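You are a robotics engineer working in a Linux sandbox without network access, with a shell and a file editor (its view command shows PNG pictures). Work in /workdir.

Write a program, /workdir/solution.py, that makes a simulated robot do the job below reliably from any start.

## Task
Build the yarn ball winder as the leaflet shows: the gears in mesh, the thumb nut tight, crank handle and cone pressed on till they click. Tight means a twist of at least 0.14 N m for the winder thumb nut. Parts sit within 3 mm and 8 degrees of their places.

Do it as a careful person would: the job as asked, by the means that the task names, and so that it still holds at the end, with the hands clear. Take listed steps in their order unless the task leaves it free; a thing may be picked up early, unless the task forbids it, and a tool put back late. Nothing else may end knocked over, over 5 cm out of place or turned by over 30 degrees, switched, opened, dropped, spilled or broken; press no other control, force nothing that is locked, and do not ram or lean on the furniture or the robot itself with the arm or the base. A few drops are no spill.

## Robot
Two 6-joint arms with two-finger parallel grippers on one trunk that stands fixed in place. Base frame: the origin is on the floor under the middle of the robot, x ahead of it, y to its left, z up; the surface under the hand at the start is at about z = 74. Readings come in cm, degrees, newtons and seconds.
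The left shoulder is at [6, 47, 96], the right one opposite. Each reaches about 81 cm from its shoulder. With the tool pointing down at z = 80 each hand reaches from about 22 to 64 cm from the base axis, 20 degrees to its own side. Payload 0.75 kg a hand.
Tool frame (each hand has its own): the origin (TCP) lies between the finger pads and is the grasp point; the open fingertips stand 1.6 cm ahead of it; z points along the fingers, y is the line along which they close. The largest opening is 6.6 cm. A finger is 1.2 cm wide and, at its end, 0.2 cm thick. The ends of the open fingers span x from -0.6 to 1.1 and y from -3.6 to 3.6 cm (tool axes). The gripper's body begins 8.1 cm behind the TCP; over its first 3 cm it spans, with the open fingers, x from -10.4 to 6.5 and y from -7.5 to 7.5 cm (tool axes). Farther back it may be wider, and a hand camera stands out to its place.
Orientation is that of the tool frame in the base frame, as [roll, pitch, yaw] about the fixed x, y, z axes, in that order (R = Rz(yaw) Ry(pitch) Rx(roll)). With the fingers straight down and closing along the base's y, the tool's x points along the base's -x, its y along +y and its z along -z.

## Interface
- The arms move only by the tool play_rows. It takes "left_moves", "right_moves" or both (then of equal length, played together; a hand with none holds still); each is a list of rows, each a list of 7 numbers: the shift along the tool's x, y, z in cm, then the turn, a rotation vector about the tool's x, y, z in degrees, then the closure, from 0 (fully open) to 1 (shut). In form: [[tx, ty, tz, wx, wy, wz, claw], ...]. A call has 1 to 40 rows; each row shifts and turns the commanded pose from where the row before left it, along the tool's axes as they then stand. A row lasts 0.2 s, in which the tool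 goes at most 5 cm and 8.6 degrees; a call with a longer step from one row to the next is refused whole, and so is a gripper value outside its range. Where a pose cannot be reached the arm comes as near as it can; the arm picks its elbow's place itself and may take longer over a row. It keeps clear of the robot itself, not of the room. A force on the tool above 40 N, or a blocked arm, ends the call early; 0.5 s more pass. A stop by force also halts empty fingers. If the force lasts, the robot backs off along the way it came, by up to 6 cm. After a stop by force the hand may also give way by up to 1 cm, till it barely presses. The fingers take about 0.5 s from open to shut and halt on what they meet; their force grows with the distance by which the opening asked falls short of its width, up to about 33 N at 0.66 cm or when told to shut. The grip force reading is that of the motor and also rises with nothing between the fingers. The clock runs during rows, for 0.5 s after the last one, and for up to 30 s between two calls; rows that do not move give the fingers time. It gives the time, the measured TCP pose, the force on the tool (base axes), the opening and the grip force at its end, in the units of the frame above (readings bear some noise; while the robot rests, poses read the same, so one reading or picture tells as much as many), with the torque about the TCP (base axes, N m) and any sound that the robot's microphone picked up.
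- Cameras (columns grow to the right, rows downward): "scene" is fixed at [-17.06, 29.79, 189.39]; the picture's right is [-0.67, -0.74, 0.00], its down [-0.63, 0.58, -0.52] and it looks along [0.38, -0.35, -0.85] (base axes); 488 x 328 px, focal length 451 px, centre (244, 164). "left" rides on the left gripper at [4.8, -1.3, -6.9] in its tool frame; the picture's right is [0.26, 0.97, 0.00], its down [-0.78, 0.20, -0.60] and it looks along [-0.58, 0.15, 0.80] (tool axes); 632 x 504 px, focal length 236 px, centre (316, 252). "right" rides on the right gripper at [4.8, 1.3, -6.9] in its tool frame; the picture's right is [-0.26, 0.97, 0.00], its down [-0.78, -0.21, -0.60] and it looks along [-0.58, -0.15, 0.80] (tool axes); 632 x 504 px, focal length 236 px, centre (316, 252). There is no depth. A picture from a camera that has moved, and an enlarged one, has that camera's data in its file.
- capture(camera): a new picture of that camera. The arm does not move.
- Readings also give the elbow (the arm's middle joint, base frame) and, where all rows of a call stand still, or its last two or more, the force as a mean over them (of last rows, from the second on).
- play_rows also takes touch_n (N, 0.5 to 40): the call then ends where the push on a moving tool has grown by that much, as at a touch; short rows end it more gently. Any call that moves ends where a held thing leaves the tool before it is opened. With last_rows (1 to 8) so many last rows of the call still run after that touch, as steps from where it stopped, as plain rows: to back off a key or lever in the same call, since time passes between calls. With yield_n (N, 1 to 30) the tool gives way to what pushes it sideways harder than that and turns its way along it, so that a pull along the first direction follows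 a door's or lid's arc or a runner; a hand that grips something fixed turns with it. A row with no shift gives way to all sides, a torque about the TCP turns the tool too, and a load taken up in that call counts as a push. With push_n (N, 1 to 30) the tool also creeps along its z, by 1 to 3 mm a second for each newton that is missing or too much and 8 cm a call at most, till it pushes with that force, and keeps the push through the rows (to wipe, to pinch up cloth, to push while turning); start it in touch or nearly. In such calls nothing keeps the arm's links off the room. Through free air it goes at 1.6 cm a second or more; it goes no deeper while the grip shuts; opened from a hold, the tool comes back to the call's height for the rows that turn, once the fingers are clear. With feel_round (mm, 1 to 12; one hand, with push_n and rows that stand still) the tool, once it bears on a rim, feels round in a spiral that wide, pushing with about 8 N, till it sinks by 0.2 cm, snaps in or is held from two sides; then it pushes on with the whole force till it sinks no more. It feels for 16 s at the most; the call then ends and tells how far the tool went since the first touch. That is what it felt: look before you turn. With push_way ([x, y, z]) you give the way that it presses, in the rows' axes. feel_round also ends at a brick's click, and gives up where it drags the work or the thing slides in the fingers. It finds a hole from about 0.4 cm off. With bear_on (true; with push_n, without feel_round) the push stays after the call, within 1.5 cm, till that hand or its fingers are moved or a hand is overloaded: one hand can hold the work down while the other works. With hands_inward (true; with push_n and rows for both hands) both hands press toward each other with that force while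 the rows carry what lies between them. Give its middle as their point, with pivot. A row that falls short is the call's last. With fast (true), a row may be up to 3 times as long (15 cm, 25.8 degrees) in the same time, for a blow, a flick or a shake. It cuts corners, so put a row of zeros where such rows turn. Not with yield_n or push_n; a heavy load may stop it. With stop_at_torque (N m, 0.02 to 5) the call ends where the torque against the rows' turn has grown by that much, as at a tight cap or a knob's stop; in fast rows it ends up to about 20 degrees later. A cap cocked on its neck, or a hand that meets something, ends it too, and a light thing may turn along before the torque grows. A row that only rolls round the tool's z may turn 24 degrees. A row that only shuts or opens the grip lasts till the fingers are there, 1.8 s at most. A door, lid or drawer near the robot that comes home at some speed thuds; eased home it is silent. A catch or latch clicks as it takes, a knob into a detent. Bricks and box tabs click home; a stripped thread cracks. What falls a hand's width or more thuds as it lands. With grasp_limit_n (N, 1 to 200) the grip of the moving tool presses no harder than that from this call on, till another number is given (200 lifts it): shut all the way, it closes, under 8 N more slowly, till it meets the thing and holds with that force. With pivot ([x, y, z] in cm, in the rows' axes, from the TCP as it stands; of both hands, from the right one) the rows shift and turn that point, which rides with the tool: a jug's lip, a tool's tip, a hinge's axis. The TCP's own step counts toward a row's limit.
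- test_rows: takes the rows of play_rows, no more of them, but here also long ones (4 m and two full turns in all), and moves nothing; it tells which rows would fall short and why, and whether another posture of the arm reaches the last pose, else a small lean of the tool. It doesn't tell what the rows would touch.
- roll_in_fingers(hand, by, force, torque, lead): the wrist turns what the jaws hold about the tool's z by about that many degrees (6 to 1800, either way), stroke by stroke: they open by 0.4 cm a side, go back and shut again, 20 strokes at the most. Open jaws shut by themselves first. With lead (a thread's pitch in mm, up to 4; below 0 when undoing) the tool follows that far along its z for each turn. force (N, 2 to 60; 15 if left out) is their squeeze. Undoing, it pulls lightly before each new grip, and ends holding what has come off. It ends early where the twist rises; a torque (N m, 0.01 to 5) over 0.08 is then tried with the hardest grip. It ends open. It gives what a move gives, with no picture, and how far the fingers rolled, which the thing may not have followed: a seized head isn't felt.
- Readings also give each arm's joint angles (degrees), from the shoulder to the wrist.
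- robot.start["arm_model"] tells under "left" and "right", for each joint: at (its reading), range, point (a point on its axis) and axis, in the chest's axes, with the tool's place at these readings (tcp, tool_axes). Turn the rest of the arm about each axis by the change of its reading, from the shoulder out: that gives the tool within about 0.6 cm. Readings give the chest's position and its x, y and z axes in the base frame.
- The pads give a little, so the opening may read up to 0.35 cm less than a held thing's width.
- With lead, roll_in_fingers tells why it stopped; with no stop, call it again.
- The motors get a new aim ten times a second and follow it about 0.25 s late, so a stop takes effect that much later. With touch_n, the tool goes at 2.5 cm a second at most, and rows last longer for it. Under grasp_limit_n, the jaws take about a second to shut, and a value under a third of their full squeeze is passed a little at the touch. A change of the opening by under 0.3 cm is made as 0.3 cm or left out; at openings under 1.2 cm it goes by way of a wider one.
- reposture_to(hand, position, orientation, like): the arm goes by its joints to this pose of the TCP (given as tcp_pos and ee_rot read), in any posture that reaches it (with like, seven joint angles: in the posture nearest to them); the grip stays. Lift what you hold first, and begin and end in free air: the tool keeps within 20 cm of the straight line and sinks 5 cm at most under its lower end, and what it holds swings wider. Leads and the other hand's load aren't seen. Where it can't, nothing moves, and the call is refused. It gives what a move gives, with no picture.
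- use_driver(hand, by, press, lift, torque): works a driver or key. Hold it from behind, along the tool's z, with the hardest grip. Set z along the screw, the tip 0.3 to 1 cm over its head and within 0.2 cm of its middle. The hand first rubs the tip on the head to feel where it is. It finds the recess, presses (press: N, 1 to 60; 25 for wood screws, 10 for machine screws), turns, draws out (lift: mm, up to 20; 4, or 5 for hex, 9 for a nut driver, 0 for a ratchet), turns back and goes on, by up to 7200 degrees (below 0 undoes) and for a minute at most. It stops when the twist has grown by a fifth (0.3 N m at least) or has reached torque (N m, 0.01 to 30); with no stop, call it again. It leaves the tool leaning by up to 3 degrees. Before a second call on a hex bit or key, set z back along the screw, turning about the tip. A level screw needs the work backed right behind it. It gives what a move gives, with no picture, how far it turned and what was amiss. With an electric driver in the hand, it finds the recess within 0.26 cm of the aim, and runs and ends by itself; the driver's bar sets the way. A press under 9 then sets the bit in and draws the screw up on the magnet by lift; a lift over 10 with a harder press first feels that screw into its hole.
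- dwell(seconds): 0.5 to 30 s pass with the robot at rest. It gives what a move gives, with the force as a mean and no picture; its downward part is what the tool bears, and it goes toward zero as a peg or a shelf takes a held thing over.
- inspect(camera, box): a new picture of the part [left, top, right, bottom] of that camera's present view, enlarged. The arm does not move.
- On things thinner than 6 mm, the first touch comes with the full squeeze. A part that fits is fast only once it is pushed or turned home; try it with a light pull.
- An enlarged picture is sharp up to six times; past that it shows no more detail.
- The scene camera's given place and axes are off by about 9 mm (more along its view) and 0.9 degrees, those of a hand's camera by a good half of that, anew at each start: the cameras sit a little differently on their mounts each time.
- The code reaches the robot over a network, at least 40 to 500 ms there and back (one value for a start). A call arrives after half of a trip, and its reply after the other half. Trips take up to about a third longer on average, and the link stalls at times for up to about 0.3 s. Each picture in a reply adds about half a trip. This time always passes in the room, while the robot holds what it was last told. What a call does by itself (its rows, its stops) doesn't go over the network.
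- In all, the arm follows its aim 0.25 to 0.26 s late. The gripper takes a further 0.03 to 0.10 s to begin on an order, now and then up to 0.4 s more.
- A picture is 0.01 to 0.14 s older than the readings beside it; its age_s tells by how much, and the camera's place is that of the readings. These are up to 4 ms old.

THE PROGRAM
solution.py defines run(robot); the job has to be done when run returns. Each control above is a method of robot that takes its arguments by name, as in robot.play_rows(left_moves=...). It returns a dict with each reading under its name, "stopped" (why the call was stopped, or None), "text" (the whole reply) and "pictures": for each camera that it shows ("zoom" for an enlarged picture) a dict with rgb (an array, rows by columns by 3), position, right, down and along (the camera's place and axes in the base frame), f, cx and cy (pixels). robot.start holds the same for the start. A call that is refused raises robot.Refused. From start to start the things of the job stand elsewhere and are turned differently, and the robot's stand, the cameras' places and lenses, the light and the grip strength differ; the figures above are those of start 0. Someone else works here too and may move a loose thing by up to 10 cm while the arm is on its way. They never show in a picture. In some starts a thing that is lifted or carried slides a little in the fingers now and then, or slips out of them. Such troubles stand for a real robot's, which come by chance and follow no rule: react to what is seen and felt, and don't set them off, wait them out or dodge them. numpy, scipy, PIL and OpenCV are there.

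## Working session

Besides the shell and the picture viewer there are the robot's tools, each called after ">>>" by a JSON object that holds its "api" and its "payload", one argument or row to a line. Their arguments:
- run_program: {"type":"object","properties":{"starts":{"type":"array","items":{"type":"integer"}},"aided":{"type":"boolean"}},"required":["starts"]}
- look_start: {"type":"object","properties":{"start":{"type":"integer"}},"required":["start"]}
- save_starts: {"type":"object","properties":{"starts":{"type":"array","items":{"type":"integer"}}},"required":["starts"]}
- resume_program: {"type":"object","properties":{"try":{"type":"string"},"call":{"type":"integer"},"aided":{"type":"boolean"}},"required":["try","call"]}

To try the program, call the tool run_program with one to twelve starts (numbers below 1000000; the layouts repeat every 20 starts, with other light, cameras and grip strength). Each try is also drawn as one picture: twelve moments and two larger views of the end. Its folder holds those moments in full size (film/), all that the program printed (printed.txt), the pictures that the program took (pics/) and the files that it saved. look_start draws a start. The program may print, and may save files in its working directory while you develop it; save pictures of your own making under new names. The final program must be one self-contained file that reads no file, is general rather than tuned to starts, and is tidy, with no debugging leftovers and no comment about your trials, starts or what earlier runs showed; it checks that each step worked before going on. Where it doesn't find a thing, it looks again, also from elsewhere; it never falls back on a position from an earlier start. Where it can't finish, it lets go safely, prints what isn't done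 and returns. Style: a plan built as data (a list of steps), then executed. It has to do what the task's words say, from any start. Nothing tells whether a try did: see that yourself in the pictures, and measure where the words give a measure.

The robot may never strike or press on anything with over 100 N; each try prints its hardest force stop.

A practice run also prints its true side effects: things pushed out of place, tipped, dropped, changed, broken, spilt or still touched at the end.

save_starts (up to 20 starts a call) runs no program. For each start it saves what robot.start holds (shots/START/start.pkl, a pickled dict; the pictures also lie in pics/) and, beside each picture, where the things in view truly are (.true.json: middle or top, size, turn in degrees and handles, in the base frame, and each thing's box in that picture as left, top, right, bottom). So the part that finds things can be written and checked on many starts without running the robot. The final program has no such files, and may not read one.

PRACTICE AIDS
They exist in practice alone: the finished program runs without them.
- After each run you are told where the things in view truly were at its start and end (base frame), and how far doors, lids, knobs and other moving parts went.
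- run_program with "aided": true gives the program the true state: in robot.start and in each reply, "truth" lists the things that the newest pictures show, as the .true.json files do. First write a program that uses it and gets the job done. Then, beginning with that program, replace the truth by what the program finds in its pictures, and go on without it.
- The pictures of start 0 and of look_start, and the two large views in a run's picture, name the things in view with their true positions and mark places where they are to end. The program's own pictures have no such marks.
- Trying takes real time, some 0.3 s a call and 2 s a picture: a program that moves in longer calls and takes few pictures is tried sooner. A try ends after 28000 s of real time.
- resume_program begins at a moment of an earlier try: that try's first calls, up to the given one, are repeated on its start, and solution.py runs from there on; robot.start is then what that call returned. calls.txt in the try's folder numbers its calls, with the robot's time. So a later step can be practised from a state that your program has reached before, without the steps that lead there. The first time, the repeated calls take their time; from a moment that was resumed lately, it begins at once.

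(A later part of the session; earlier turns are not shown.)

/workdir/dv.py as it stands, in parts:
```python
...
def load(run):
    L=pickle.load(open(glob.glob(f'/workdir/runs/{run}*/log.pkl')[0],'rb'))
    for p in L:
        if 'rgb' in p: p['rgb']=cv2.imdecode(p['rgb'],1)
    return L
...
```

```bash
cd /workdir && cat m/e_things.py m/f_finding.py m/g_bench.py
```

```text
# ---------------------------------------------------------------- the things of the job

# colour: ranges of log(red / green), log(green / blue) and log(green), each relative to the table.
# size: radius of the patch of colour that gives it away. rests: how it may lie on a flat top.
# headings: the turns about the vertical worth trying. twins: turns about its own axis that look much alike.
# grips: where the fingers may take it.
Kind = namedtuple("Kind", "name shape colour size rests headings twins grips", defaults=(1, ()))

# height: where on the axis. width: the thing's width there. floor: the fingertips stay above this
# height of the upright thing. sides: from how many sides it can be taken. leans: of the fingers to its axis.
# A grip without leans takes the thing by its two ends.
Grip = namedtuple("Grip", "height width floor sides leans")

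BROWN = ((0.28, 1.0), (0.03, 0.8), (-3, 0.0))
TAN = ((0.1, 0.55), (0.25, 1.1), (-1, 1))
BRASS = ((-0.12, 0.6), (0.22, 3), (-1.2, 2))
RED = ((0.75, 3), (-0.4, 0.55), (-3, 0.3))
BLACK = ((-0.25, 0.25), (-0.3, 0.3), (-4, -0.25))
CREAM = ((-0.1, 0.12), (-0.02, 0.35), (0.15, 2))
GREEN = ((-0.4, -0.07), (-0.08, 0.28), (-1.6, 0.1))

UPRIGHT = [frame()]
STEEP = (0, 8, 16, 24, 32, 40, 46, 52)
ANY_LEAN = STEEP + (58, 66, 74, 82, 90, 98, 106, 114, 122, 130, 138)


def lying(tilt, height, roll=0):
    return frame(rot_y(tilt * DEG) @ rot_z(roll * DEG), (0, 0, height))


def with_guide(holder):
    """The holder's shape with the guide standing in it."""
    guide = guide_shape()
    holder.box((-3.79, -2.21), (-0.95, 0.95), (1.8, 9.85))
    return holder.edge(apply(GUIDE_IN_HOLDER, guide.points), guide.tangents)


GUIDE_IN_HOLDER = frame(place=(-3, 0, 1.8))
BASE = Kind("base", base_shape(), BROWN, 7, UPRIGHT, around(90)[:45], 2)
LEAFLET = Kind("leaflet", leaflet_shape(), CREAM, 12, UPRIGHT, np.arange(-115, -64, 3) * DEG)
FULL_HOLDER = Kind("holder", with_guide(holder_shape()), GREEN, 3.2, UPRIGHT, around(60))
HOLDER = Kind("holder", holder_shape(), GREEN, 3.2, UPRIGHT, around(60))
SPACER = Kind("spacer", spacer_shape(), BRASS, 1.1, UPRIGHT, [0], 1, [Grip(1.0, 2.2, 0, 24, STEEP)])
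NUT = Kind("thumb nut", nut_shape(), BLACK, 1.4, UPRIGHT, [0], 1, [Grip(1.2, 2.8, 0.1, 24, STEEP)])
SMALL_GEAR = Kind("small gear", small_gear_shape(), RED, 2.8, UPRIGHT, around(70)[:5], 1,
                  [Grip(2.15, 3.2, 1.0, 28, STEEP)])
LARGE_GEAR = Kind("large gear", large_gear_shape(), TAN, 6.3, UPRIGHT, around(128)[:4], 32,
                  [Grip(2.4, 3.0, 1.05, 32, STEEP)])
CRANK = Kind("crank handle", crank_shape(), BROWN, 1.4, [lying(87.3, 0.79), frame()], around(36), 1,
             [Grip(3.75, 1.92, 0, 48, ANY_LEAN), Grip(2.45, 4.9, -9, 48, ())])
CONE = Kind("cone", cone_shape(), CREAM, 3.2, [lying(102, 3.42), frame()], around(48), 1,
            [Grip(6.2, 3.42, 0, 36, ANY_LEAN)])
GUIDE = Kind("yarn guide", guide_shape(), TAN, 1.8, [lying(90, 0.79), lying(90, 0.95, 90)], around(48), 1,
             [Grip(6.3, 1.9, 0, 4, ANY_LEAN)])


class Thing:
    """A thing and where it is: on its own, or carried by an arm or by another thing."""

    def __init__(self, kind, pose):
        self.kind, self.shape, self.name = kind, kind.shape, kind.name
        self.fitted = False
        self.put(pose)

    def put(self, pose, carrier=None):
        self.carrier = carrier
        self.local = pose if carrier is None else invert(carrier.pose) @ pose

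    @property
    def pose(self):
        return self.local if self.carrier is None else self.carrier.pose @ self.local

    @property
    def middle(self):
        return apply(self.pose, self.shape.middle)


def resting(kind, rest, place, heading):
    """The pose in which the thing rests with its middle over place."""
    pose = frame(rot_z(heading)) @ rest
    return shifted(pose, place - apply(pose, kind.shape.middle) * [1, 1, 0])



def levelled(kind, pose):
    """The same pose of a lying round thing, but rolled so that its y axis is level."""
    if kind is GUIDE or tilt_of(pose) < 45 * DEG:
        return pose
    return frame(rot_z(np.arctan2(pose[1, 2], pose[0, 2])) @ rot_y(tilt_of(pose)), pose[:3, 3])


def at_rest(kind, pose):
    """The pose of resting on the table or on the base that is very near this one; or None."""
    middle = apply(pose, kind.shape.middle)
    for rest in kind.rests:
        for height in (TABLE, TABLE + DECK):
            turn = pose[:3, :3] @ rest[:3, :3].T
            near = resting(kind, rest, np.r_[middle[:2], height], heading_of(turn))
            if tilt_of(turn) < 8 * DEG and abs(apply(near, kind.shape.middle)[2] - middle[2]) < 0.7:
                return near
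    return None

# ---------------------------------------------------------------- finding things

GRID_STEP = 0.25
GRID = np.stack(np.meshgrid(np.arange(15, 90, GRID_STEP), np.arange(-61, 30, GRID_STEP), indexing="ij"), -1)
Find = namedtuple("Find", "pose merit")


def grid_at(height, every=1):
    cells = GRID[::every, ::every]
    return np.dstack([cells, np.full(cells.shape[:2], height)])


def colours_at(view, points):
    """The colour at these points, in the terms of Kind.colour."""
    if not hasattr(view, "table_colour"):
        table = grid_at(TABLE, 6)[8:32].reshape(-1, 3)
        table = table[view.shows(table)]
        seen = sample(view.soft, view.pixels(table)[None])[0] if len(table) > 20 else view.soft.reshape(-1, 3)[::97]
        logs = 2 * np.log(seen)
        greyness = np.linalg.norm(np.diff(logs, axis=1), axis=1) + 0.3 * abs(logs[:, 1] - np.median(logs[:, 1]))
        view.table_colour = np.median(logs[greyness <= np.quantile(greyness, 0.6)], axis=0)
    logs = 2 * np.log(sample(view.soft, view.pixels(points))) - view.table_colour
    return np.stack([logs[..., 0] - logs[..., 1], logs[..., 1] - logs[..., 2], logs[..., 1]], -1)


def likeness(view, kind, points):
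    """From 0 to 1, how well the colour at these points suits the kind."""
    colours, (low, high) = colours_at(view, points), np.array(kind.colour).T
    return np.clip(np.minimum(colours - low, high - colours) / [0.08, 0.1, 0.25] + 0.5, 0, 1).prod(-1)


def patches(view, kind, screens, count):
    """The places on the table where the view has the best patches of the kind's colour and size."""
    height = TABLE + min(apply(kind.rests[0], kind.shape.middle)[2], 2 if kind is not LEAFLET else 0)
    coarse = grid_at(height, 2)
    shown = view.shows(coarse.reshape(-1, 3), screens).reshape(coarse.shape[:2]).astype(np.float32)
    shown = cv2.erode(cv2.resize(shown, GRID.shape[1::-1]), np.ones((3, 3)))
    like = (likeness(view, kind, grid_at(height)) * shown).astype(np.float32)
    sigma = kind.size / GRID_STEP
    merit = cv2.GaussianBlur(like, (0, 0), 0.55 * sigma) - 1.2 * cv2.GaussianBlur(like, (0, 0), 1.5 * sigma)
    places = []
    while len(places) < count and merit.max() > 0.04:
        place = GRID[np.unravel_index(merit.argmax(), merit.shape)]
        merit[np.linalg.norm(GRID - place, axis=2) < 1.3 * kind.size + 0.5] = 0
        places.append(np.r_[place, TABLE])
    return places


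def colour_share(view, kind, pose, screens):
    """How much of the thing, if it were there, has its colour."""
    corners = kind.shape.corners
    inner = apply(pose, np.r_[0.75 * corners + 0.25 * kind.shape.middle, 0.55 * corners + 0.45 * kind.shape.middle])
    inner = inner[view.shows(inner, screens)]
    return likeness(view, kind, inner[None]).mean() if len(inner) else 0.0


def rest_weight(kind, pose, height=0.12):
    """How firmly lying on a flat top fixes a pose. A rod may be propped up on something."""
    if tilt_of(pose) > 45 * DEG and kind is not CONE:
        return spread((3, 3, 0.5), 10)
    return spread((3, 3, height), (0.7, 0.7, 15))


def best_twin(views, kind, pose, screens):
    twins = [pose @ frame(rot_z(angle)) for angle in around(kind.twins)]
    return max(twins, key=lambda twin: sum(agreement_in(view, kind.shape, twin, screens).sum() for view in views))


def match(view, kind, place, reach, screens):
    """The best way in which the kind fits the view near place, or None."""
    fits = []
    for rest in kind.rests:
        headings = kind.headings if len(kind.rests) == 1 or tilt_of(rest) > 0 else [0]
        poses = search(view, kind.shape, [resting(kind, rest, place, h) for h in headings], reach, screens)
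        fits += [fit([view], kind.shape, pose, rest_weight(kind, pose), screens, slack=0.35)
                 for pose in poses[:1 if len(headings) < 6 else 3]]
    return max(fits, key=lambda found: found.score, default=None)


def merit_of(views, kind, pose, screens):
    """How well edges and colour agree with this pose in all the views that show the place."""
    total = weights = 0.0
    middle = apply(pose, kind.shape.middle)
    for view in views:
        sketch = apply(pose, kind.shape.corners)
        share = view.shows(sketch, screens).mean()
        if share > 0.4:
            found = fit([view], kind.shape, pose, spread((0.3, 0.3, 0.1), (0.5, 0.5, 2)), screens, slack=0.3)
            weight = share ** 2 * min(view.scale(middle) / 12, 1.5)
            total += weight * (found.score + 0.3 * colour_share(view, kind, found.pose, screens))
            weights += weight
    return total / (weights + 0.15)


def detect(views, kind, screens, extra_places=(), count=3):
    """Everything in the views that may be of this kind, the likeliest first."""
    finds = []
    for view in views:
        places = [(place, 0.6 * kind.size + 0.8) for place in patches(view, kind, screens, count)]
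        places += [(place, 5) for place in extra_places if view.shows(place[None] + UP, screens)[0]]
        for place, reach in places:
            found = match(view, kind, place, reach, screens)
            if found and found.score > 0.22:
                finds.append((found.score * min(found.count / 60, 1), found.pose))
    ranked = []
    for _, pose in sorted(finds, key=lambda item: -item[0])[:14]:
        same = [np.linalg.norm(apply(pose, kind.shape.middle) - apply(other.pose, kind.shape.middle)) < 0.5
                and pose[:3, 2] @ other.pose[:3, 2] > 0.98 and (kind.twins > 1 or pose[:3, 0] @ other.pose[:3, 0] > 0.98)
                for other in ranked]
        if not any(same):
            pose = best_twin(views, kind, pose, screens)
            ranked.append(Find(pose, merit_of(views, kind, pose, screens)))
    return sorted(ranked, key=lambda find: -find.merit)


# ---------------------------------------------------------------- calibration

# A thing's pose in the camera's frame, with its weight. fingers: the thing is the hand's own fingertips.
Sighting = namedtuple("Sighting", "arm joints seen weight fingers")

USUAL_ERRORS = np.r_[np.full(6, 1.5), 0.01, 0.15, 0.3, 1, 1, 0.01] * DEG
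USUAL_ERRORS = np.r_[USUAL_ERRORS, np.full(3, 0.4), np.full(3, 0.4 * DEG)]


def sighting(view, shape, found, fingers=False):
    """A sighting whose weight allows for what the arm's model leaves out."""
    lever = np.eye(6)
    lever[:3, 3:] = np.cross(apply(found.pose, shape.middle) - view.tool[:3, 3], np.eye(3))
    doubt = np.linalg.inv(spread(0.02, 0.25) if fingers else spread(0.06, 0.12))
    weight = np.linalg.inv(np.linalg.inv(found.weight + spread(30, 90)) + lever @ doubt @ lever.T)
    return Sighting(view.arm, view.joints, invert(view.camera) @ found.pose, weight, fingers)


def calibrate(arms, base, sightings):
    """Finds the arms' errors and the base's pose that explain all the sightings best."""
    def misfit(seen, errors, base_step):
        tool = seen.arm.tool_at(seen.joints, errors)
        pose = tool if seen.fingers else twist(base_step, base.pose[:3, 3]) @ base.pose
        centre = pose[:3, 3] if seen.fingers else apply(pose, base.shape.middle)
        return difference(tool @ seen.arm.mount(errors) @ seen.seen, pose, centre)

    for _ in range(3):
        level = difference(frame(rot_z(heading_of(base.pose)), np.r_[base.pose[:2, 3], TABLE]), base.pose,
                           base.pose[:3, 3])
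        firmness = np.r_[np.tile(USUAL_ERRORS, len(arms)), 50, 50, 0.05, 1e-4, 1e-4, 1] ** -2.0
        normal = np.diag(firmness)
        pull = firmness * np.r_[np.concatenate([-arm.errors for arm in arms]), level]
        for seen in sightings:
            columns = np.r_[18 * arms.index(seen.arm) + np.arange(18), np.arange(-6, 0)]
            miss = misfit(seen, seen.arm.errors, np.zeros(6))
            slopes = np.array([misfit(seen, seen.arm.errors + d[:18], d[18:]) - miss for d in np.eye(24) * 1e-5]) / 1e-5
            weight = seen.weight / (1 + miss @ seen.weight @ miss / 40)
            normal[np.ix_(columns, columns)] += slopes @ weight @ slopes.T
            pull[columns] -= slopes @ weight @ miss
        step = np.linalg.solve(normal, pull)
        for number, arm in enumerate(arms):
            arm.errors = arm.errors + step[18 * number:18 * number + 18]
        base.put(twist(step[-6:], base.pose[:3, 3]) @ base.pose)


def sight_fingers(views):
    """Measures the open fingertips in the mean of several like views, where only they stay sharp."""
    view = views[0]
    mean = View(view.arm, {"rgb": np.mean([other.rgb for other in views], axis=0), "f": view.focal,
                           "cx": view.centre[0], "cy": view.centre[1]})
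    shape = finger_edges(view.arm.opening)
    nearer = [shifted(mean.tool, mean.camera[:3, 2] * step) for step in np.arange(-1.8, 1.9, 0.2)]
    start = search(mean, shape, nearer, 1.5, level=False, faint=1.2)[0]
    found = fit([mean], shape, start, spread(1, 0.5), slack=0.1)
    return sighting(mean, shape, found, fingers=True), found


def sight_base(view, base, screens, reach):
    """Measures the base in a view in which it may be off by up to reach."""
    start = base.pose
    if reach > 0.5:
        turned = [twist(np.r_[0, 0, 0, 0, 0, a * DEG * reach / 5], base.middle) @ start for a in range(-8, 9, 2)]
        start = next(iter(search(view, base.shape, turned, reach, screens, level=False)), start)
    return fit([view], base.shape, start, spread(reach, reach), screens, slack=0.15 + 0.12 * reach)


def find_base(views):
    """The base's pose from the view that shows it best, before any calibration; or None."""
    fits = []
    for view in views:
        for place in patches(view, BASE, (), 2):
            poses = [resting(BASE, frame(), place, heading) for heading in BASE.headings]
            for pose in search(view, BASE.shape, poses, 6)[:1]:
                along = [pose @ frame(rot_z(twin), (x, 0, 0)) for twin in around(2) for x in range(-9, 10, 3)]
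                for start in search(view, BASE.shape, along, 3)[:4]:
                    found = fit([view], BASE.shape, start, spread(3, 3), slack=1.2)
                    fits.append(fit([view], BASE.shape, found.pose, spread(3, 3), slack=0.5))
    fits = [found for found in fits if found.score > 0.45 and found.count > 150]
    return max(fits, key=lambda found: found.score * found.count).pose if fits else None


def find_leaflet(view):
    """The leaflet's pose from a view towards the back of the table, or None."""
    poses = [resting(LEAFLET, frame(), (x, y, TABLE), heading)
             for x in (60, 70, 80, 90) for y in range(-32, 13, 4) for heading in LEAFLET.headings]
    fits = [fit([view], LEAFLET.shape, pose, rest_weight(LEAFLET, pose), slack=1)
            for pose in search(view, LEAFLET.shape, poses, 5.5)[:12]]
    best = max(fits, key=lambda found: found.score * found.count, default=None)
    return best.pose if best and best.score > 0.5 else None



# ---------------------------------------------------------------- moving among the things

WALL = -62.0
ROBOT_DECK = Kind("robot's deck", Shape().box((-20, 18.5), (-62, 62), (80.5, 83.5)), None, 0, UPRIGHT, [0])
PARKING = {"left": hand_pose((27, 33, 106), -15, 0), "right": hand_pose((27, -36, 106), 15, 0)}
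TRAVEL_LEVELS = (0, 79, 81, 83, 86, 90, 95, 100, 106)


class Bench:
    """The two arms and everything that is known to stand around them.

    The hands stay above floor, which is high until the things have been found.
    home is where the calibration put the base; each close look at the base may shift it a little from there.
    """

    def __init__(self, robot):
        self.robot = robot
        self.arms = [Arm(robot, "right"), Arm(robot, "left")]
        self.things = [Thing(ROBOT_DECK, frame())]
        self.floor = TABLE + 12
        self.base = self.home = None

    def named(self, name):
        return [thing for thing in self.things if thing.name == name]

    def others(self, *left_out):
        return [thing for thing in self.things if thing not in left_out]

    def loose(self):
        return [thing for thing in self.things if thing.kind.grips and not thing.fitted]

    def room(self, tools, points, left_out=()):
        """For each tool pose, by how much the points (x, y, z, room needed) stay clear of everything."""
        places = np.einsum("kij,nj->kni", tools[:, :3, :3], points[:, :3]) + tools[:, None, :3, 3]
        gaps = np.minimum(places[..., 2] - self.floor, places[..., 1] - WALL)
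        for thing in self.others(*left_out):
            local = apply(invert(thing.pose), places)
            near = ((local > thing.shape.corners.min(0) - 3) & (local < thing.shape.corners.max(0) + 3)).all(-1)
            if near.any():
                gaps[near] = np.minimum(gaps[near], thing.shape.distance(local[near]))
        return np.minimum(gaps - points[:, 3], 2).min(1)

    def route(self, arm, start, goal, points, left_out=(), margin=1.0):
        """The lowest clear way between two tool poses, as joint angles at its corners; or None."""
        ends = np.array([start, goal])
        at_ends = self.room(ends, points, left_out) - 0.15
        for level in TRAVEL_LEVELS:
            if 0 < level < ends[:, 2, 3].min():
                continue
            raised = [shifted(pose, UP * max(level - pose[2, 3], 0)) for pose in ends]
            middle = [np.clip(arm.joints_at(pose), JOINT_LOW, JOINT_HIGH) for pose in raised]
            corners = [arm.joints_at(start), *middle, arm.joints_at(goal)]
            tools = np.array([arm.tool_at(q, arm.errors) for q in eased(corners, 1.5 * DEG)])
            gone = np.linalg.norm(tools[:, None, :3, 3] - ends[:, :3, 3], axis=2)
            if (self.room(tools, points, left_out) >= np.minimum((at_ends + 0.2 * gone).min(1), margin)).all():
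                return corners
        return None

    def travel(self, arm, goal):
        """Takes the hand, with whatever it holds, to the goal; the other hand gets out of its way first."""
        for other in self.arms:
            if other is not arm and np.linalg.norm((other.pose - PARKING[other.side])[:3, 3]) > 4:
                self.go(other, PARKING[other.side])
        self.go(arm, goal)

    def go(self, arm, goal):
        points = moving_points(round(arm.opening, 1), arm.held, arm.held and arm.held.local)
        corners = self.route(arm, arm.pose, goal, points, [arm.held])
        if corners is None:
            raise Setback(f"the {arm.side} hand has no clear way")
        arm.follow(eased(corners, (3 if arm.held else 4) * DEG), rest=2)
        arm.learn_lag()


def eased(corners, step):
    """Joint angles along the corners, about step apart, slowing down at each corner."""
    path = [corners[0]]
    for a, b in zip(corners, corners[1:]):
        span = abs((b - a) * [1, 1, 1, 0.6, 0.6, 0.5]).max()
        if span > 0.05 * DEG:
            shares = np.linspace(0, 1, int(span / step) + 4)[1:]
            path += [a + (b - a) * share ** 2 * (3 - 2 * share) for share in shares]
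    return path


def moving_points(opening, held=None, local=None):
    """The points of the hand, and of the thing that it holds at the pose local."""
    if held is None:
        return hand_points(opening)
    skin = apply(local, np.r_[held.shape.corners, held.shape.points])
    return np.r_[hand_points(opening), np.c_[skin, np.zeros(len(skin))]]


def strain(q):
    """The cost of a posture: it rises near the ends of the joints' ranges, and is infinite beyond them."""
    room = np.minimum(q - JOINT_LOW, JOINT_HIGH - q)
    return np.where(room.min(-1) > 0, np.exp(-abs(room) / (10 * DEG)).sum(-1), np.inf)
```

```bash
cd /workdir && cat m/h_looking.py m/i_planning.py m/w_plan.py x_dev.py x_run1.py dv3.py t21.py
```

```text
# ---------------------------------------------------------------- looking

OVERVIEWS = {"right": [((27, -36, 106), 15, 0), ((41, -38, 106), 15, 12), ((44, -18, 106), 15, 28),
                       ((38, -12, 104), 20, 8), ((26, -10, 106), 15, 0)],
             "left": [((27, 16, 106), -15, 0), ((41, 16, 106), -15, 14)]}
SECOND_VIEWS = {"right": [((30, -46, 101), 0, 0), ((48, -40, 101), 0, 20), ((48, -24, 101), 40, 25),
                          ((34, -24, 101), -20, 0), ((42, -4, 101), 50, 25)],
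                "left": [((46, 18, 101), -30, 28), ((40, 2, 101), -50, 25), ((28, 4, 101), -30, 0)]}
WANTED = ((LARGE_GEAR, 1), (FULL_HOLDER, 1), (SMALL_GEAR, 1), (CONE, 1), (SPACER, 2), (NUT, 1), (CRANK, 1))
CONVINCING = 0.6


def enlarged(arm, box):
    return arm.robot.inspect(camera=arm.side, box=[int(edge) for edge in box])["pictures"]["zoom"]


def look(arm, points):
    """A view that is enlarged as far as it can be and still show the points."""
    size = arm.picture_size
    local = apply(invert(arm.pose @ arm.mount(arm.errors)), points)
    pixels = np.clip(local[:, :2] / np.maximum(local[:, 2:], 1) * arm.focal + size / 2, 0, size)
    span = size * np.clip(((np.ptp(pixels, axis=0) + 24) / size).max(), 0.25, 1)
    corner = np.clip((pixels.min(0) + pixels.max(0) - span) / 2, 0, size - span)
    return View(arm, enlarged(arm, np.r_[corner, corner + span].round()))


def surroundings(thing, margin):
    """The corners of a box that reaches margin beyond the thing, sideways."""
    corners = apply(thing.pose, thing.shape.corners)
    return np.concatenate([corners + [x, y, 0] for x in (-margin, margin) for y in (-margin, margin)])


def overview(arm):
    """All that the camera sees beyond the fingers, put together from two enlarged halves."""
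    width, height = arm.picture_size
    halves = [enlarged(arm, (left, 0, left + width / 2, height / 2)) for left in (0, width / 2)]
    left, right = [np.asarray(half["rgb"], float) for half in halves]
    right *= np.median((left[:, -1] + 1) / (right[:, 0] + 1), axis=0)
    return View(arm, {**halves[0], "rgb": np.hstack([left, right]).clip(0, 255).astype(np.uint8)})


def sweep(bench, stations, fingers=None):
    """Overviews from all the stations. If given, fingers collects close views of each hand's fingertips."""
    views = []
    for arm in bench.arms:
        arm.grip(FULL_OPENING)
        for number, station in enumerate(stations[arm.side]):
            bench.travel(arm, hand_pose(*station))
            views.append(overview(arm))
            if fingers is not None and number < 3:
                fingers[arm].append(View(arm, enlarged(arm, np.r_[0.25 * arm.picture_size, 0.75 * arm.picture_size])))
    return views


def vantages(bench, arm, point, distance):
    """Reachable, clear hand poses from which the camera sees the point at that distance, past the fingers."""
    mount = arm.mount(arm.errors)
    aim = apply(mount, unit(np.array([0, -0.45, 1])) * distance)
    poses = np.array([hand_pose(point, heading, tilt) @ frame(place=-aim)
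                      for heading in range(-180, 180, 20) for tilt in (0, 12, 24, 36, 48, -12, -24, -36)])
    poses = poses[joint_room(joints_for(arm.shoulder, poses)) > 6 * DEG]
    return poses[bench.room(poses, hand_points(FULL_OPENING)) > 1] if len(poses) else poses


def varied(arm, poses, count):
    """That many of the poses, in postures as different as may be."""
    joints, chosen = joints_for(arm.shoulder, poses) * [2, 2, 2, 1, 1, 0.5], []
    apart = np.linalg.norm(joints - np.median(joints, axis=0), axis=1) * -1
    while len(chosen) < min(count, len(poses)):
        chosen.append(apart.argmax())
        apart = np.linalg.norm(joints[:, None] - joints[chosen], axis=2).min(1)
    return sorted(poses[chosen], key=lambda pose: joints_for(arm.shoulder, pose)[5])


def calibrate_on_base(bench, views, fingers, reaches):
    for reach in reaches:
        fits = [(view, sight_base(view, bench.base, (), reach)) for view in views]
        calibrate(bench.arms, bench.base, fingers + [sighting(view, BASE.shape, found) for view, found in fits
                                                     if found.score > 0.4 and found.count > 90])
        for view in views:
            view.update()
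    bench.home = bench.base.pose


def find_things(bench, views):
    """Adds what is still missing, as far as the views show it. Returns the names of what they do not."""
    missing = []
    for kind, count in WANTED:
        wanted = count - len(bench.named(kind.name))
        for find in candidates(bench, views, kind) if wanted else ():
            thing = Thing(kind, find.pose)
            if wanted and all(np.linalg.norm(thing.middle - other.middle) > 1.5 for other in bench.named(kind.name)):
                bench.things.append(thing)
                wanted -= 1
                if kind is FULL_HOLDER:
                    thing.kind, thing.shape = HOLDER, HOLDER.shape
                    bench.things.append(Thing(GUIDE, thing.pose @ GUIDE_IN_HOLDER))
        missing += [kind.name] * wanted
    return missing


def candidates(bench, views, kind, left_out=None):
    """Convincing finds of the kind. What has the base's colour is also sought all over the base."""
    on_base = [apply(bench.base.pose, (x, 0, DECK)) for x in (-9, 0, 9)] if kind.colour == BASE.colour else []
    return [find for find in detect(views, kind, bench.others(left_out), on_base) if find.merit > CONVINCING]


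def survey(bench):
    """Finds the base, calibrates both arms on it, and finds all the parts."""
    for arm in bench.arms:
        arm.anchor()
    del bench.things[1:]
    close_views = {arm: [] for arm in bench.arms}
    views = sweep(bench, OVERVIEWS, close_views)
    fingers = [sight_fingers(close_views[arm])[0] for arm in bench.arms]
    pose = find_base(views)
    if pose is None:
        views += sweep(bench, SECOND_VIEWS)
        pose = find_base(views)
    if pose is None:
        raise Setback("the base is nowhere to be seen")
    bench.base = Thing(BASE, pose)
    calibrate_on_base(bench, views, fingers, (5, 1.5))
    leaflet = find_leaflet(max(views, key=lambda view: view.camera[0, 2]))
    bench.things += [bench.base] + ([] if leaflet is None else [Thing(LEAFLET, leaflet)])
    of_base = []
    for arm, count in zip(bench.arms[::-1], (4, 6)):
        for pose in varied(arm, vantages(bench, arm, bench.base.middle, 25), count):
            bench.travel(arm, pose)
            of_base.append(look(arm, surroundings(bench.base, 1)))
    calibrate_on_base(bench, views + of_base, fingers, (3, 1, 0.4))
    if find_things(bench, views + of_base):
        missing = find_things(bench, views + of_base + sweep(bench, SECOND_VIEWS))
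        if missing:
            print("Not found:", ", ".join(missing))
    bench.floor = TABLE - 0.3


# ---------------------------------------------------------------- planning a move

# host: what the part sits on. place: where, in the host's frame. depth: how far it slides on.
# turns: gives the turns about its axis that the part may have there. lean: the greatest lean of the hand there.
Seat = namedtuple("Seat", "host place depth turns lean", defaults=(90,))

# grasp: the tool's pose in the part's frame. width: the part's, between the fingers.
# opening: that of the fingers as they come and go. goal: the pose that the part is to have.
Move = namedtuple("Move", "arm grasp width opening goal cost")

STAND_OFFS = (8.0, 3.0)
HOVER = 0.7
FINGER_GAPS = (1.3, 0.6)
PAD_MIDDLE = 0.15
DETOUR_COST = 1.5


def any_turn(bench):
    return around(24)


def either_way(bench):
    return around(2)


def pin_outwards(bench):
    """The large gear's turns that keep its pin away from the small gear."""
    return np.arange(-105, 106, 7.5) * DEG


def in_mesh(bench):
    """The small gear's turns at which its teeth fall between those of the large gear."""
    large = heading_of(invert(bench.base.pose) @ bench.named(LARGE_GEAR.name)[0].pose)
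    return (np.pi - 32 * large) / 14 + around(14)


def seated_poses(bench, seat):
    host = bench.named(seat.host.name)[0]
    place = apply(host.pose, seat.place)
    return np.array([frame(bench.base.pose[:3, :3] @ rot_z(turn), place) for turn in seat.turns(bench)])


def grasps_of(part, grip, opening):
    """The tool's poses in the part's frame, with the fingertips as deep as the part and its support allow."""
    def depth(height, tool):
        corner = abs(tool[2, :2]) @ [0.75, opening / 2 + 0.3]
        return (height - 0.17 - corner) / max(-tool[2, 2], 0.01)

    aim = np.array([0, 0, grip.height])
    above_support = apply(part.pose, aim)[2] - apply(part.pose, part.shape.corners)[:, 2].min()
    turns = [rot_y(np.pi - lean * DEG) for lean in np.union1d(grip.leans, np.negative(grip.leans))]
    turns = turns or [rot_x(side * DEG) for side in (-92, -88, 88, 92)]
    grasps = []
    for side in around(grip.sides):
        for turn in turns:
            own = frame(rot_z(side) @ turn, aim)
            deep = min(depth(grip.height - grip.floor, own), depth(above_support, part.pose @ own), 1.6)
            if deep > (0.4 if grip.leans else 0.2) and (part.pose @ own)[2, 2] < 0.1:
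                grasps.append(own @ frame(place=(-PAD_MIDDLE, 0, deep - 1.6)))
    return np.array(grasps).reshape(-1, 4, 4)


def lean_of(tools):
    return np.arccos(np.clip(-tools[..., 2, 2], -1, 1)) / DEG


def lift_of(part):
    """How far the part has to rise before it is free."""
    return 2.6 if part.kind is GUIDE else 1.2


def stations_cost(arm, stations):
    """The strain of working through the stations, and the joint angles at the first."""
    joints = [joints_for(arm.shoulder, tools) - arm.errors[:6] for tools in stations]
    smooth = np.max([abs(q - joints[0]).max(-1) for q in joints], axis=0) < 45 * DEG
    return np.where(smooth, np.max([strain(q) for q in joints], axis=0), np.inf), joints[0]


def crowding(bench, stations, points, left_out=()):
    """The cost of little room around the hand; infinite if it would touch something."""
    room = np.min([bench.room(tools, points, left_out) for tools in stations], axis=0)
    return np.where(room > 0, np.maximum(0.4 - room, 0), np.inf)


def moves_by(bench, arm, part, grip, gap, goals, rise, penalties, lean, easy_lean):
    """The moves of this arm with this grip that are in reach, and clear of everything where the part is taken."""
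    opening = grip.width + gap
    points, grasps = hand_points(opening), grasps_of(part, grip, opening)
    if not len(grasps):
        return []
    picks = part.pose @ grasps
    stations = [picks, shifted(picks, UP * lift_of(part))] + [backed(picks, by) for by in STAND_OFFS]
    pick_cost, pick_joints = stations_cost(arm, stations)
    usable = np.isfinite(pick_cost)
    if usable.any():
        pick_cost[usable] += crowding(bench, [tools[usable] for tools in stations], points)
    moves, outermost = [], points[ConvexHull(points[:, :3]).vertices]
    for g in np.flatnonzero(np.isfinite(pick_cost)):
        tools = goals @ grasps[g]
        lowest = (tools[:, 2, :3] @ outermost[:, :3].T - outermost[:, 3]).min(1) + tools[:, 2, 3]
        cost, joints = stations_cost(arm, [tools, shifted(tools, UP * (rise + HOVER)), backed(tools, 4)])
        cost += np.where((lean_of(tools) < lean + 1) & (lowest > bench.floor), (lean_of(tools) / easy_lean) ** 2, np.inf)
        cost += 0.7 * pick_cost[g] + (lean_of(picks[g]) / 60) ** 2 + 0.03 * abs(joints - pick_joints[g]).sum(-1)
        cost += penalties + (0 if grip.leans else 1)
        moves += [Move(arm, grasps[g], grip.width, opening, goals[k], cost[k])
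                  for k in np.argsort(cost)[:40] if np.isfinite(cost[k])]
    return moves


def best_move(bench, part, goals, rise, penalties=0.0, lean=90, easy_lean=25):
    """The cheapest way to take the part and bring it down by rise into one of the goals; or None."""
    for gap in FINGER_GAPS if len(goals) else ():
        moves = [move for arm in bench.arms for grip in part.kind.grips
                 for move in moves_by(bench, arm, part, grip, gap, goals, rise, penalties, lean, easy_lean)]
        best, routes = None, 0
        for move in sorted(moves, key=lambda option: option.cost)[:1500]:
            if routes > 25 or (best and move.cost > best.cost - 0.02):
                break
            tool = move.goal @ move.grasp
            hover = shifted(tool, UP * (rise + HOVER))
            stations = [np.array([tool, hover, backed(tool, 4)])]
            cost = move.cost + crowding(bench, stations, hand_points(move.opening), [part]).max()
            if cost < (best.cost - 0.02 if best else np.inf):
                routes += 1
                lifted = shifted(part.pose @ move.grasp, UP * lift_of(part))
                if bench.route(move.arm, lifted, hover, moving_points(move.width, part, invert(move.grasp)), [part]):
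                    best = move._replace(cost=cost)
        if best:
            return best
    return None


def resting_places(bench, part):
    """Free places on the table where the right hand, which does the fitting, takes a part with ease."""
    kind, shoulder = part.kind, bench.arms[0].shoulder
    places = np.array([[x, y, TABLE] for x in np.arange(26, 62, 2.5) for y in np.arange(-52, 12, 2.5)])
    gaps = np.min([thing.shape.distance(apply(invert(thing.pose), places + UP * height))
                   for thing in bench.others(part) for height in (0.5, 4)], axis=0) - kind.shape.radius
    costs = (np.maximum(abs(np.linalg.norm((places - shoulder)[:, :2], axis=1) - 43) - 5, 0) / 8) ** 2
    costs += 0.3 * np.maximum(5 - gaps, 0) + 0.012 * np.linalg.norm(places - part.middle, axis=1)
    goals, penalties = [], []
    for index in [index for index in np.argsort(costs) if gaps[index] > 2][:60:2]:
        outwards = np.arctan2(*(places[index] - shoulder)[1::-1])
        for rest in kind.rests:
            for heading in around(12):
                goals.append(resting(kind, rest, places[index], heading))
                awkward = 2.5 + np.cos(heading - outwards) if tilt_of(rest) > 45 * DEG else 0
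                penalties.append(costs[index] + awkward)
    return np.array(goals), np.array(penalties)


def move_aside(bench, part):
    goals, penalties = resting_places(bench, part)
    return best_move(bench, part, goals, 0.6, penalties, easy_lean=60)


def next_move(bench, part, seat):
    """The next move towards the seat, and whether it gets there or is a halt on the table."""
    def to_seat():
        return best_move(bench, part, seated_poses(bench, seat), seat.depth, lean=seat.lean)

    direct = to_seat()
    if direct and direct.cost < DETOUR_COST + 0.5:
        return direct, True
    aside = move_aside(bench, part)
    if direct and aside:
        pose = part.pose
        part.put(aside.goal)
        later = to_seat()
        part.put(pose)
        if later and later.cost + DETOUR_COST < direct.cost:
            return aside, False
    return (direct, True) if direct else (aside, False)


# ---------------------------------------------------------------- the plan

SEATS = [
    (SPACER, Seat(BASE, (*PLAIN_AXLE, DECK), 4.17, any_turn)),
    (SPACER, Seat(BASE, (*THREADED_AXLE, DECK), 5.1, any_turn)),
    (LARGE_GEAR, Seat(BASE, (*THREADED_AXLE, DECK + 1), 4.1, pin_outwards)),
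    (SMALL_GEAR, Seat(BASE, (*PLAIN_AXLE, DECK + 1), 3.17, in_mesh)),
    (NUT, Seat(BASE, (*THREADED_AXLE, DECK + 3.75), 1.35, any_turn, 0)),
    (CRANK, Seat(LARGE_GEAR, (*CRANK_PIN, 1.2), 2.2, any_turn)),
    (CONE, Seat(SMALL_GEAR, (0, 0, 2.15), 1.85, any_turn)),
    (GUIDE, Seat(BASE, (*MORTISE, DECK), 1.6, either_way)),
]


# ================= development only
import pickle, time, traceback, base64, zlib
LOG = []
np.set_printoptions(precision=2, suppress=True, linewidth=200)
_View_init = View.__init__
TRUTH = {}
def _view_init(self, arm, picture):
    _View_init(self, arm, picture)
    if not getattr(arm.robot, 'is_dev', False): return
    self.number = len(LOG)
    rgb = np.asarray(picture['rgb']).clip(0, 255).astype(np.uint8)
    LOG.append(dict(side=arm.side, joints=arm.joints, opening=arm.opening, errors=arm.errors, f=picture['f'], cx=picture['cx'], cy=picture['cy'], call=arm.robot.calls,
                    rgb=cv2.imencode('.jpg', rgb, [1, 95, cv2.IMWRITE_JPEG_SAMPLING_FACTOR, cv2.IMWRITE_JPEG_SAMPLING_FACTOR_444])[1],
                    state=state_of(BENCH[0]) if BENCH else None, truth=arm.robot.truth))
View.__init__ = _view_init
BENCH = []
KINDS = {k: v for k, v in globals().items() if isinstance(v, Kind)}
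def state_of(bench):
    ids = {id(t): i for i, t in enumerate(bench.things)}; ids.update({id(a): a.side for a in bench.arms}); ids[id(None)] = None
    return dict(things=[dict(kind=[k for k, v in KINDS.items() if v is t.kind][0], local=t.local, pose=t.pose, fitted=t.fitted, carrier=ids.get(id(t.carrier))) for t in bench.things], home=bench.home, floor=bench.floor,
                arms=[dict({k: getattr(a, k) for k in ('errors', 'falling', 'claw', 'order', 'given_mount', 'shoulder', 'joints', 'opening')}, lag=a.lag.copy(), held=ids.get(id(a.held))) for a in bench.arms])
def restore(bench, st, offline=False):
    bench.things = [Thing(KINDS[t['kind']], t['local']) for t in st['things']]
    arms = {a.side: a for a in bench.arms}
    for th, t in zip(bench.things, st['things']):
        th.fitted = t['fitted']; c = t['carrier']
        th.carrier = None if c is None else arms[c] if isinstance(c, str) else bench.things[c]
    bench.home = st['home']; bench.floor = st['floor']; bench.base = (bench.named('base') or [None])[0]
    for a, d in zip(bench.arms, st['arms']):
        for k, v in d.items():
            if offline or k not in ('joints', 'opening'): setattr(a, k, v)
        a.held = None if d['held'] is None else bench.things[d['held']]
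class DevRobot:
    is_dev = True
    def __init__(self, robot, calls=0):
        self.r = robot; self.start = robot.start; self.Refused = robot.Refused; self.calls = calls; self.truth = robot.start.get('truth'); self.trace = []
    def __getattr__(self, name):
        f = getattr(self.r, name)
        def call(**kw):
            self.calls += 1
            r = f(**kw)
            if r.get('truth'): self.truth = [t for t in r['truth'] if 'size' in t]
            if name not in ('inspect', 'capture'): self.trace.append((self.calls, name, kw, {k: v for k, v in r.items() if k not in ('pictures', 'truth')}))
            return r
        return call
STATES = {}
def mark(bench, name):
    STATES[name] = (bench.robot.calls, state_of(bench))
def dump(bench):
    pickle.dump(dict(views=LOG, states=STATES, trace=bench.robot.trace, lens={s: {k: (v if k != 'rgb' else np.shape(v)) for k, v in bench.robot.start['pictures'][s].items()} for s in ('left', 'right')}), open('log.pkl', 'wb'))

def run(robot):
    bench = Bench(DevRobot(robot)); BENCH.append(bench); t=time.time()
    try:
        survey(bench)
        print('base', bench.base.pose[:3,3], round(heading_of(bench.base.pose)/DEG), [t.name for t in bench.things[1:]].__len__(), 'cpu', round(time.process_time()), 'real', round(time.time()-t))
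        mark(bench, 'surveyed')
    except Exception:
        traceback.print_exc(file=__import__('sys').stdout)
    dump(bench)
import glob,pickle,sys,time,copy
exec(''.join(open(f).read() for f in sorted(glob.glob('/workdir/m/[a-w]_*.py')))+open('/workdir/x_dev.py').read())
from dv import mont
def load(run): return pickle.load(open(sorted(glob.glob(f'/workdir/runs/{run}*/log.pkl'))[-1],'rb'))
class Fake:
    class Refused(Exception): pass
    def __init__(s,lens=None):
        s.start=pickle.load(open('/workdir/shots/0/start.pkl','rb'))
def bench_at(st):
    b=Bench(Fake()); restore(b,st,True); return b
def view_at(L,i,bench=None):
    p=L['views'][i]; b=bench or bench_at(p['state']); a=[a for a in b.arms if a.side==p['side']][0]
    a.joints,a.opening=p['joints'],p['opening']
    v=View(a,dict(rgb=cv2.imdecode(p['rgb'],1),f=p['f'],cx=p['cx'],cy=p['cy'])); v.number=i; return b,v
def overlay(v,things,k=1,screens=None):
    img=cv2.resize(v.rgb,None,fx=k,fy=k,interpolation=cv2.INTER_CUBIC)
    for t in things:
        if len(t.shape.points)+len(t.shape.flanks)==0: continue
        for u in v.edges(t.shape,t.pose,[o for o in (things if screens is None else screens) if o is not t])[1]: cv2.circle(img,tuple((((u*k)-.5)*16).astype(int)),14,(0,255,0),-1,cv2.LINE_AA,4)
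    cv2.putText(img,str(getattr(v,'number','')),(4,22),0,.7,(255,255,0),2)
    return img
def show(run,idx,cols=3,scale=.66,later=0,plain=False):
    L=load(run); ims=[]
    for i in idx:
        i%=len(L['views']); st=L['views'][min(i+later,len(L['views'])-1)]['state'] if later<99 else list(L['states'].values())[-1][1]
        b,v=view_at(L,i,bench_at(st)); ims.append(overlay(v,[] if plain else b.things))
    mont(ims,cols,scale)
if __name__=='__main__':
    show(sys.argv[1],eval(sys.argv[2]),*map(eval,sys.argv[3:]))
# offline planning test
args=__import__('sys').argv[1:]; __name__='x'; exec(open('/workdir/dv3.py').read())
W=pickle.load(open('worlds.pkl','rb'))
def world(s,seed=0):
    b=bench_at(W[s]); cr=b.named(CRANK.name)[0]
    for t in(cr,b.named('cone')[0]):
        t.put(levelled(t.kind,t.pose)); r=at_rest(t.kind,t.pose)
        if r is not None: t.put(r)
    return b
if args:
  for s in eval(args[0]):
    b=world(s,int(args[1]) if len(args)>1 else 0); out=[]; t0=time.time()
    cr=b.named(CRANK.name)[0]
    if cr.middle[2]>76 or s==9:
        m=move_aside(b,cr); out.append('clear'+('!' if m is None else '')); 
        if m: cr.put(m.goal)
    for kind,seat in SEATS:
        o=kind.name[:6]+':'
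        for k in range(4):
            ms=[(next_move(b,p,seat),p) for p in b.loose() if p.kind is kind]
            ms=[m for m in ms if m[0][0]]
            if not ms: o+='FAIL'; p=[p for p in b.loose() if p.kind is kind][0]; p.put(seated_poses(b,seat)[0]); p.fitted=True; break
            (m,last),p=min(ms,key=lambda m:m[0][0].cost+3*(not m[0][1]))
            o+=f"{m.arm.side[0].upper()}{lean_of(p.pose@m.grasp):.0f}/{lean_of(m.goal@m.grasp):.0f}"+(f"({m.cost:.1f})" if last else '^' if tilt_of(m.goal)<1 else '_')
            p.put(m.goal)
            if last: p.fitted=True; break
        out.append(o)
    print(s,' '.join(out),f'{time.time()-t0:.0f}s',flush=True)
```

```bash
cd /workdir && ls . runs v start0/pics | head -120; ls runs/011_start0 runs/011_start0/pics | head -50; cat runs/011_start0/calls.txt | tail -5
```

```text
.:
__pycache__
armfit.py
base1.pkl
base2.pkl
build.sh
cal.pkl
calib.py
dv.py
dv2.py
dv3.py
fing.pkl
m
mont.py
parts0.py
pics
runs
shots
solution.py
src
start0
t1.py
t10.py
t11.py
t12.py
t13.py
t14.py
t15.py
t16.py
t17.py
t18.py
t2.py
t20.py
t21.py
t22.py
t23.py
t3.py
t4.py
t5.py
t6.py
t7.py
t8.py
t9.py
tab.py
v
worlds.pkl
x_dev.py
x_run1.py
x_survey.py

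runs:
002_start1
003_start19
004_start19
005_start2
005_start5
006_start13
007_start13
008_start13
009_start13
010_start20
010_start22
010_start25
010_start29
011_start0
011_start1
012_start10
012_start2
012_start3
012_start4
012_start5
012_start6
012_start7
012_start8
012_start9
013_start11
013_start12
013_start13
013_start14
013_start15
013_start16
013_start17
013_start18
013_start19

start0/pics:
000_left.json
000_left.png
000_right.json
000_right.png
000_scene.json
000_scene.png

v:
m.png
m2.png
scene0.png
scene1.png
runs/011_start0:
calls.txt
film
film.png
log.pkl
pics
printed.txt
solution.py

runs/011_start0/pics:
000_left.json
000_left.png
000_right.json
000_right.png
000_scene.json
000_scene.png
007_zoom.json
007_zoom.png
008_zoom.json
008_zoom.png
009_zoom.json
009_zoom.png
012_zoom.json
012_zoom.png
013_zoom.json
013_zoom.png
014_zoom.json
014_zoom.png
016_zoom.json
016_zoom.png
017_zoom.json
017_zoom.png
018_zoom.json
018_zoom.png
021_zoom.json
021_zoom.png
022_zoom.json
022_zoom.png
024_zoom.json
024_zoom.png
025_zoom.json
025_zoom.png
030_zoom.json
030_zoom.png
031_zoom.json
031_zoom.png
032_zoom.json
032_zoom.png
035_zoom.json
035_zoom.png
50 101.5 s play_rows
51 101.6 s inspect
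52 110.4 s play_rows
53 111.6 s play_rows
54 111.7 s inspect
```

View /workdir/start0/pics/000_scene.png

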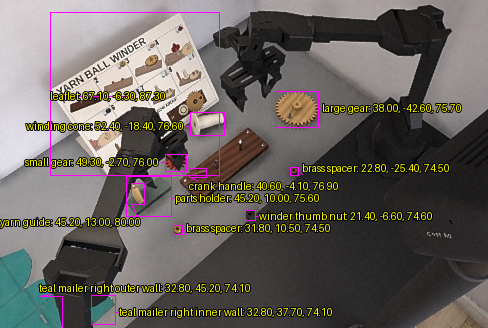

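```bash
cd /workdir && cat dv.py | head -40; python - <<'E'
import pickle,numpy as np
L=pickle.load(open('runs/011_start0/log.pkl','rb'))
print(L['trace'][-1][3])
print(L['views'][-1]['truth'])
print(L['lens'])
print(L['views'][-1]['rgb'].shape, L['views'][-1]['f'])
E
cat runs/011_start0/printed.txt; python t23.py 2>/dev/null | head -5; ls pics shots | head -60
```

```text
import pickle,cv2,numpy as np,glob,sys
np.set_printoptions(precision=3,suppress=True,linewidth=170)
def load(run):
    L=pickle.load(open(glob.glob(f'/workdir/runs/{run}*/log.pkl')[0],'rb'))
    for p in L:
        if 'rgb' in p: p['rgb']=cv2.imdecode(p['rgb'],1)
    return L
def mont(ims,cols,scale=1,out='/workdir/v/m.png',tags=None):
    h=max(i.shape[0] for i in ims); w=max(i.shape[1] for i in ims); pad=[]
    for k,i in enumerate(ims):
        if i.ndim==2: i=np.dstack([i]*3)
        p=np.zeros((h,w,3),np.uint8); p[:i.shape[0],:i.shape[1]]=i
        p=cv2.resize(p,None,fx=scale,fy=scale,interpolation=cv2.INTER_CUBIC if scale>1 else cv2.INTER_AREA)
        cv2.putText(p,str(tags[k] if tags else k),(3,14),0,0.5,(0,255,0),1); pad.append(p)
    while len(pad)%cols: pad.append(np.zeros_like(pad[0]))
    cv2.imwrite(out,np.vstack([np.hstack(pad[r:r+cols]) for r in range(0,len(pad),cols)])[...,::-1])
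{'stopped': None, 'text': "clock: 111.6\nleft_tcp_pos: [27.67, 32.39, 106.32]\nleft_ee_rot: [-179.7, 4.4, 162.2]\nleft_wrist_force: [1.3, -0.7, 0.6]\nleft_mean force: [1.47, -0.82, 0.17]\nleft_ft_torque: [0.04, 0.0, -0.01]\nleft_gripper_width: 6.61\nleft_finger_force: 0.1\nleft_joint angles: [34.7, -21.3, 0.0, 111.1, -1.0, 86.0, 16.9]\nleft_elbow: [1.59, 50.08, 126.1]\nright_tcp_pos: [28.52, -20.76, 89.96]\nright_ee_rot: [-173.9, 50.3, -133.8]\nright_wrist_force: [1.4, -0.5, 3.7]\nright_mean force: [0.27, -0.57, 3.52]\nright_ft_torque: [-0.04, 0.23, 0.11]\nright_gripper_width: 6.61\nright_finger_force: 0.0\nright_joint angles: [58.0, -8.3, 0.0, 151.1, -126.5, 19.0, 135.8]\nright_elbow: [6.8, -45.71, 126.51]\nright joints allow a turn about the tool's z of: [40.0, -310.0]\nchest position: [-0.0, 0.01, 96.01]\nchest axes: [[1.0, 0.0, 0.0], [0.0, 1.0, 0.0], [0.0, 0.0, 1.0]]", 'clock': 111.6, 'left_tcp_pos': [27.67, 32.39, 106.32], 'left_ee_rot': [-179.7, 4.4, 162.2], 'left_wrist_force': [1.3, -0.7, 0.6], 'left_mean force': [1.47, -0.82, 0.17], 'left_ft_torque': [0.04, 0.0, -0.01], 'left_gripper_width': 6.61, 'left_finger_force': 0.1, 'left_joint angles': [34.7, -21.3, 0.0, 111.1, -1.0, 86.0, 16.9], 'left_elbow': [1.59, 50.08, 126.1], 'right_tcp_pos': [28.52, -20.76, 89.96], 'right_ee_rot': [-173.9, 50.3, -133.8], 'right_wrist_force': [1.4, -0.5, 3.7], 'right_mean force': [0.27, -0.57, 3.52], 'right_ft_torque': [-0.04, 0.23, 0.11], 'right_gripper_width': 6.61, 'right_finger_force': 0.0, 'right_joint angles': [58.0, -8.3, 0.0, 151.1, -126.5, 19.0, 135.8], 'right_elbow': [6.8, -45.71, 126.51], "right joints allow a turn about the tool's z of": [40.0, -310.0], 'chest position': [-0.0, 0.01, 96.01], 'chest axes': [[1.0, 0.0, 0.0], [0.0, 1.0, 0.0], [0.0, 0.0, 1.0]]}
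[{'name': 'brass spacer', 'centre': [31.8, 10.5, 74.5], 'size': [2.2, 2.2, 1.0], 'yaw': 23.0, 'tilt': 0, 'foot_top_z': [74.0, 75.0]}, {'name': 'brass spacer', 'centre': [22.8, -25.4, 74.5], 'size': [2.2, 2.2, 1.0], 'yaw': 44.0, 'tilt': 0, 'foot_top_z': [74.0, 75.0]}, {'name': 'large gear', 'centre': [38.0, -42.6, 75.7], 'size': [13.5, 13.5, 3.4], 'yaw': 104.0, 'tilt': 0, 'foot_top_z': [74.0, 77.4]}, {'name': 'small gear', 'centre': [49.3, -2.7, 76.0], 'size': [6.3, 6.2, 4.0], 'yaw': 88.0, 'tilt': 0, 'foot_top_z': [74.0, 78.0]}, {'name': 'yarn guide', 'centre': [45.2, 13.0, 80.0], 'size': [1.6, 2.0, 11.6], 'yaw': -90.0, 'tilt': 0, 'foot_top_z': [74.2, 85.7]}, {'name': 'winder thumb nut', 'centre': [21.4, -6.6, 74.6], 'size': [2.8, 2.8, 1.3], 'yaw': -87.0, 'tilt': 0, 'foot_top_z': [74.0, 75.3]}, {'name': 'crank handle', 'centre': [40.6, -4.1, 76.9], 'size': [1.9, 1.9, 4.9], 'yaw': -117.0, 'tilt': 87, 'foot_top_z': [75.8, 78.0]}, {'name': 'winding cone', 'centre': [52.4, -18.4, 76.6], 'size': [7.0, 7.0, 9.2], 'yaw': -33.0, 'tilt': 102, 'foot_top_z': [70.8, 82.3]}, {'name': 'safety pin box', 'centre': [42.5, 29.0, 74.8], 'size': [7.5, 4.5, 1.7], 'yaw': -97.0, 'tilt': 0, 'foot_top_z': [74.0, 75.7]}, {'name': 'parts holder', 'centre': [45.2, 10.0, 75.6], 'size': [12.0, 4.8, 3.2], 'yaw': -90.0, 'tilt': 0, 'foot_top_z': [74.0, 77.2]}]
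{'left': {'position': array([ 29.84,   5.79, 104.84]), 'right': array([-0.2513,  0.9678,  0.0146]), 'down': array([0.7837, 0.1946, 0.5898]), 'along': array([ 0.568 ,  0.1597, -0.8074]), 'f': 235.7, 'cx': 316.0, 'cy': 252.0, 'age_s': 0.028, 'rgb': (504, 632, 3)}, 'right': {'position': array([ 26.31, -15.51, 115.87]), 'right': array([ 0.2522,  0.9675, -0.0145]), 'down': array([ 0.7812, -0.1947,  0.5931]), 'along': array([ 0.5711, -0.1609, -0.805 ]), 'f': 235.7, 'cx': 316.0, 'cy': 252.0, 'age_s': 0.02, 'rgb': (504, 632, 3)}}
(105258,) 386.0
base [ 38.81 -11.86  73.98] -89 11 cpu 44 real 165
0 24 ['leaflet[ 0.9  2.1 -0.1]', 'large gear[ 1.3  0.6 -0.1]'] ['crank handle:51/90', 'cone:73/102'] [[-0.3, 0.1, 0.9], [0.1, 0.3, -0.1]]
1 32 [] ['crank handle:-120/88', 'cone:-66/101'] [[-0.4, -0.4, 0.9], [-0.2, 0.2, -0.5]]
2 24 ['leaflet[ 0.6 -1.8 -0. ]', 'crank handle[-0.5 -0.1 -0.3]'] ['crank handle:160/92', 'cone:-81/102'] [[0.4, -0.0, -0.0], [0.3, -0.0, -1.0]]
3 24 [] ['crank handle:-88/85', 'cone:150/102'] [[0.3, -0.0, -0.7], [-0.1, 0.2, -0.3]]
4 24 [] ['crank handle:-58/91', 'cone:-55/102'] [[0.1, 0.3, -0.0], [-0.1, 0.1, 0.4]]
pics:

shots:
0
1
10
11
12
13
14
15
16
17
18
19
2
3
4
5
6
7
8
9
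```

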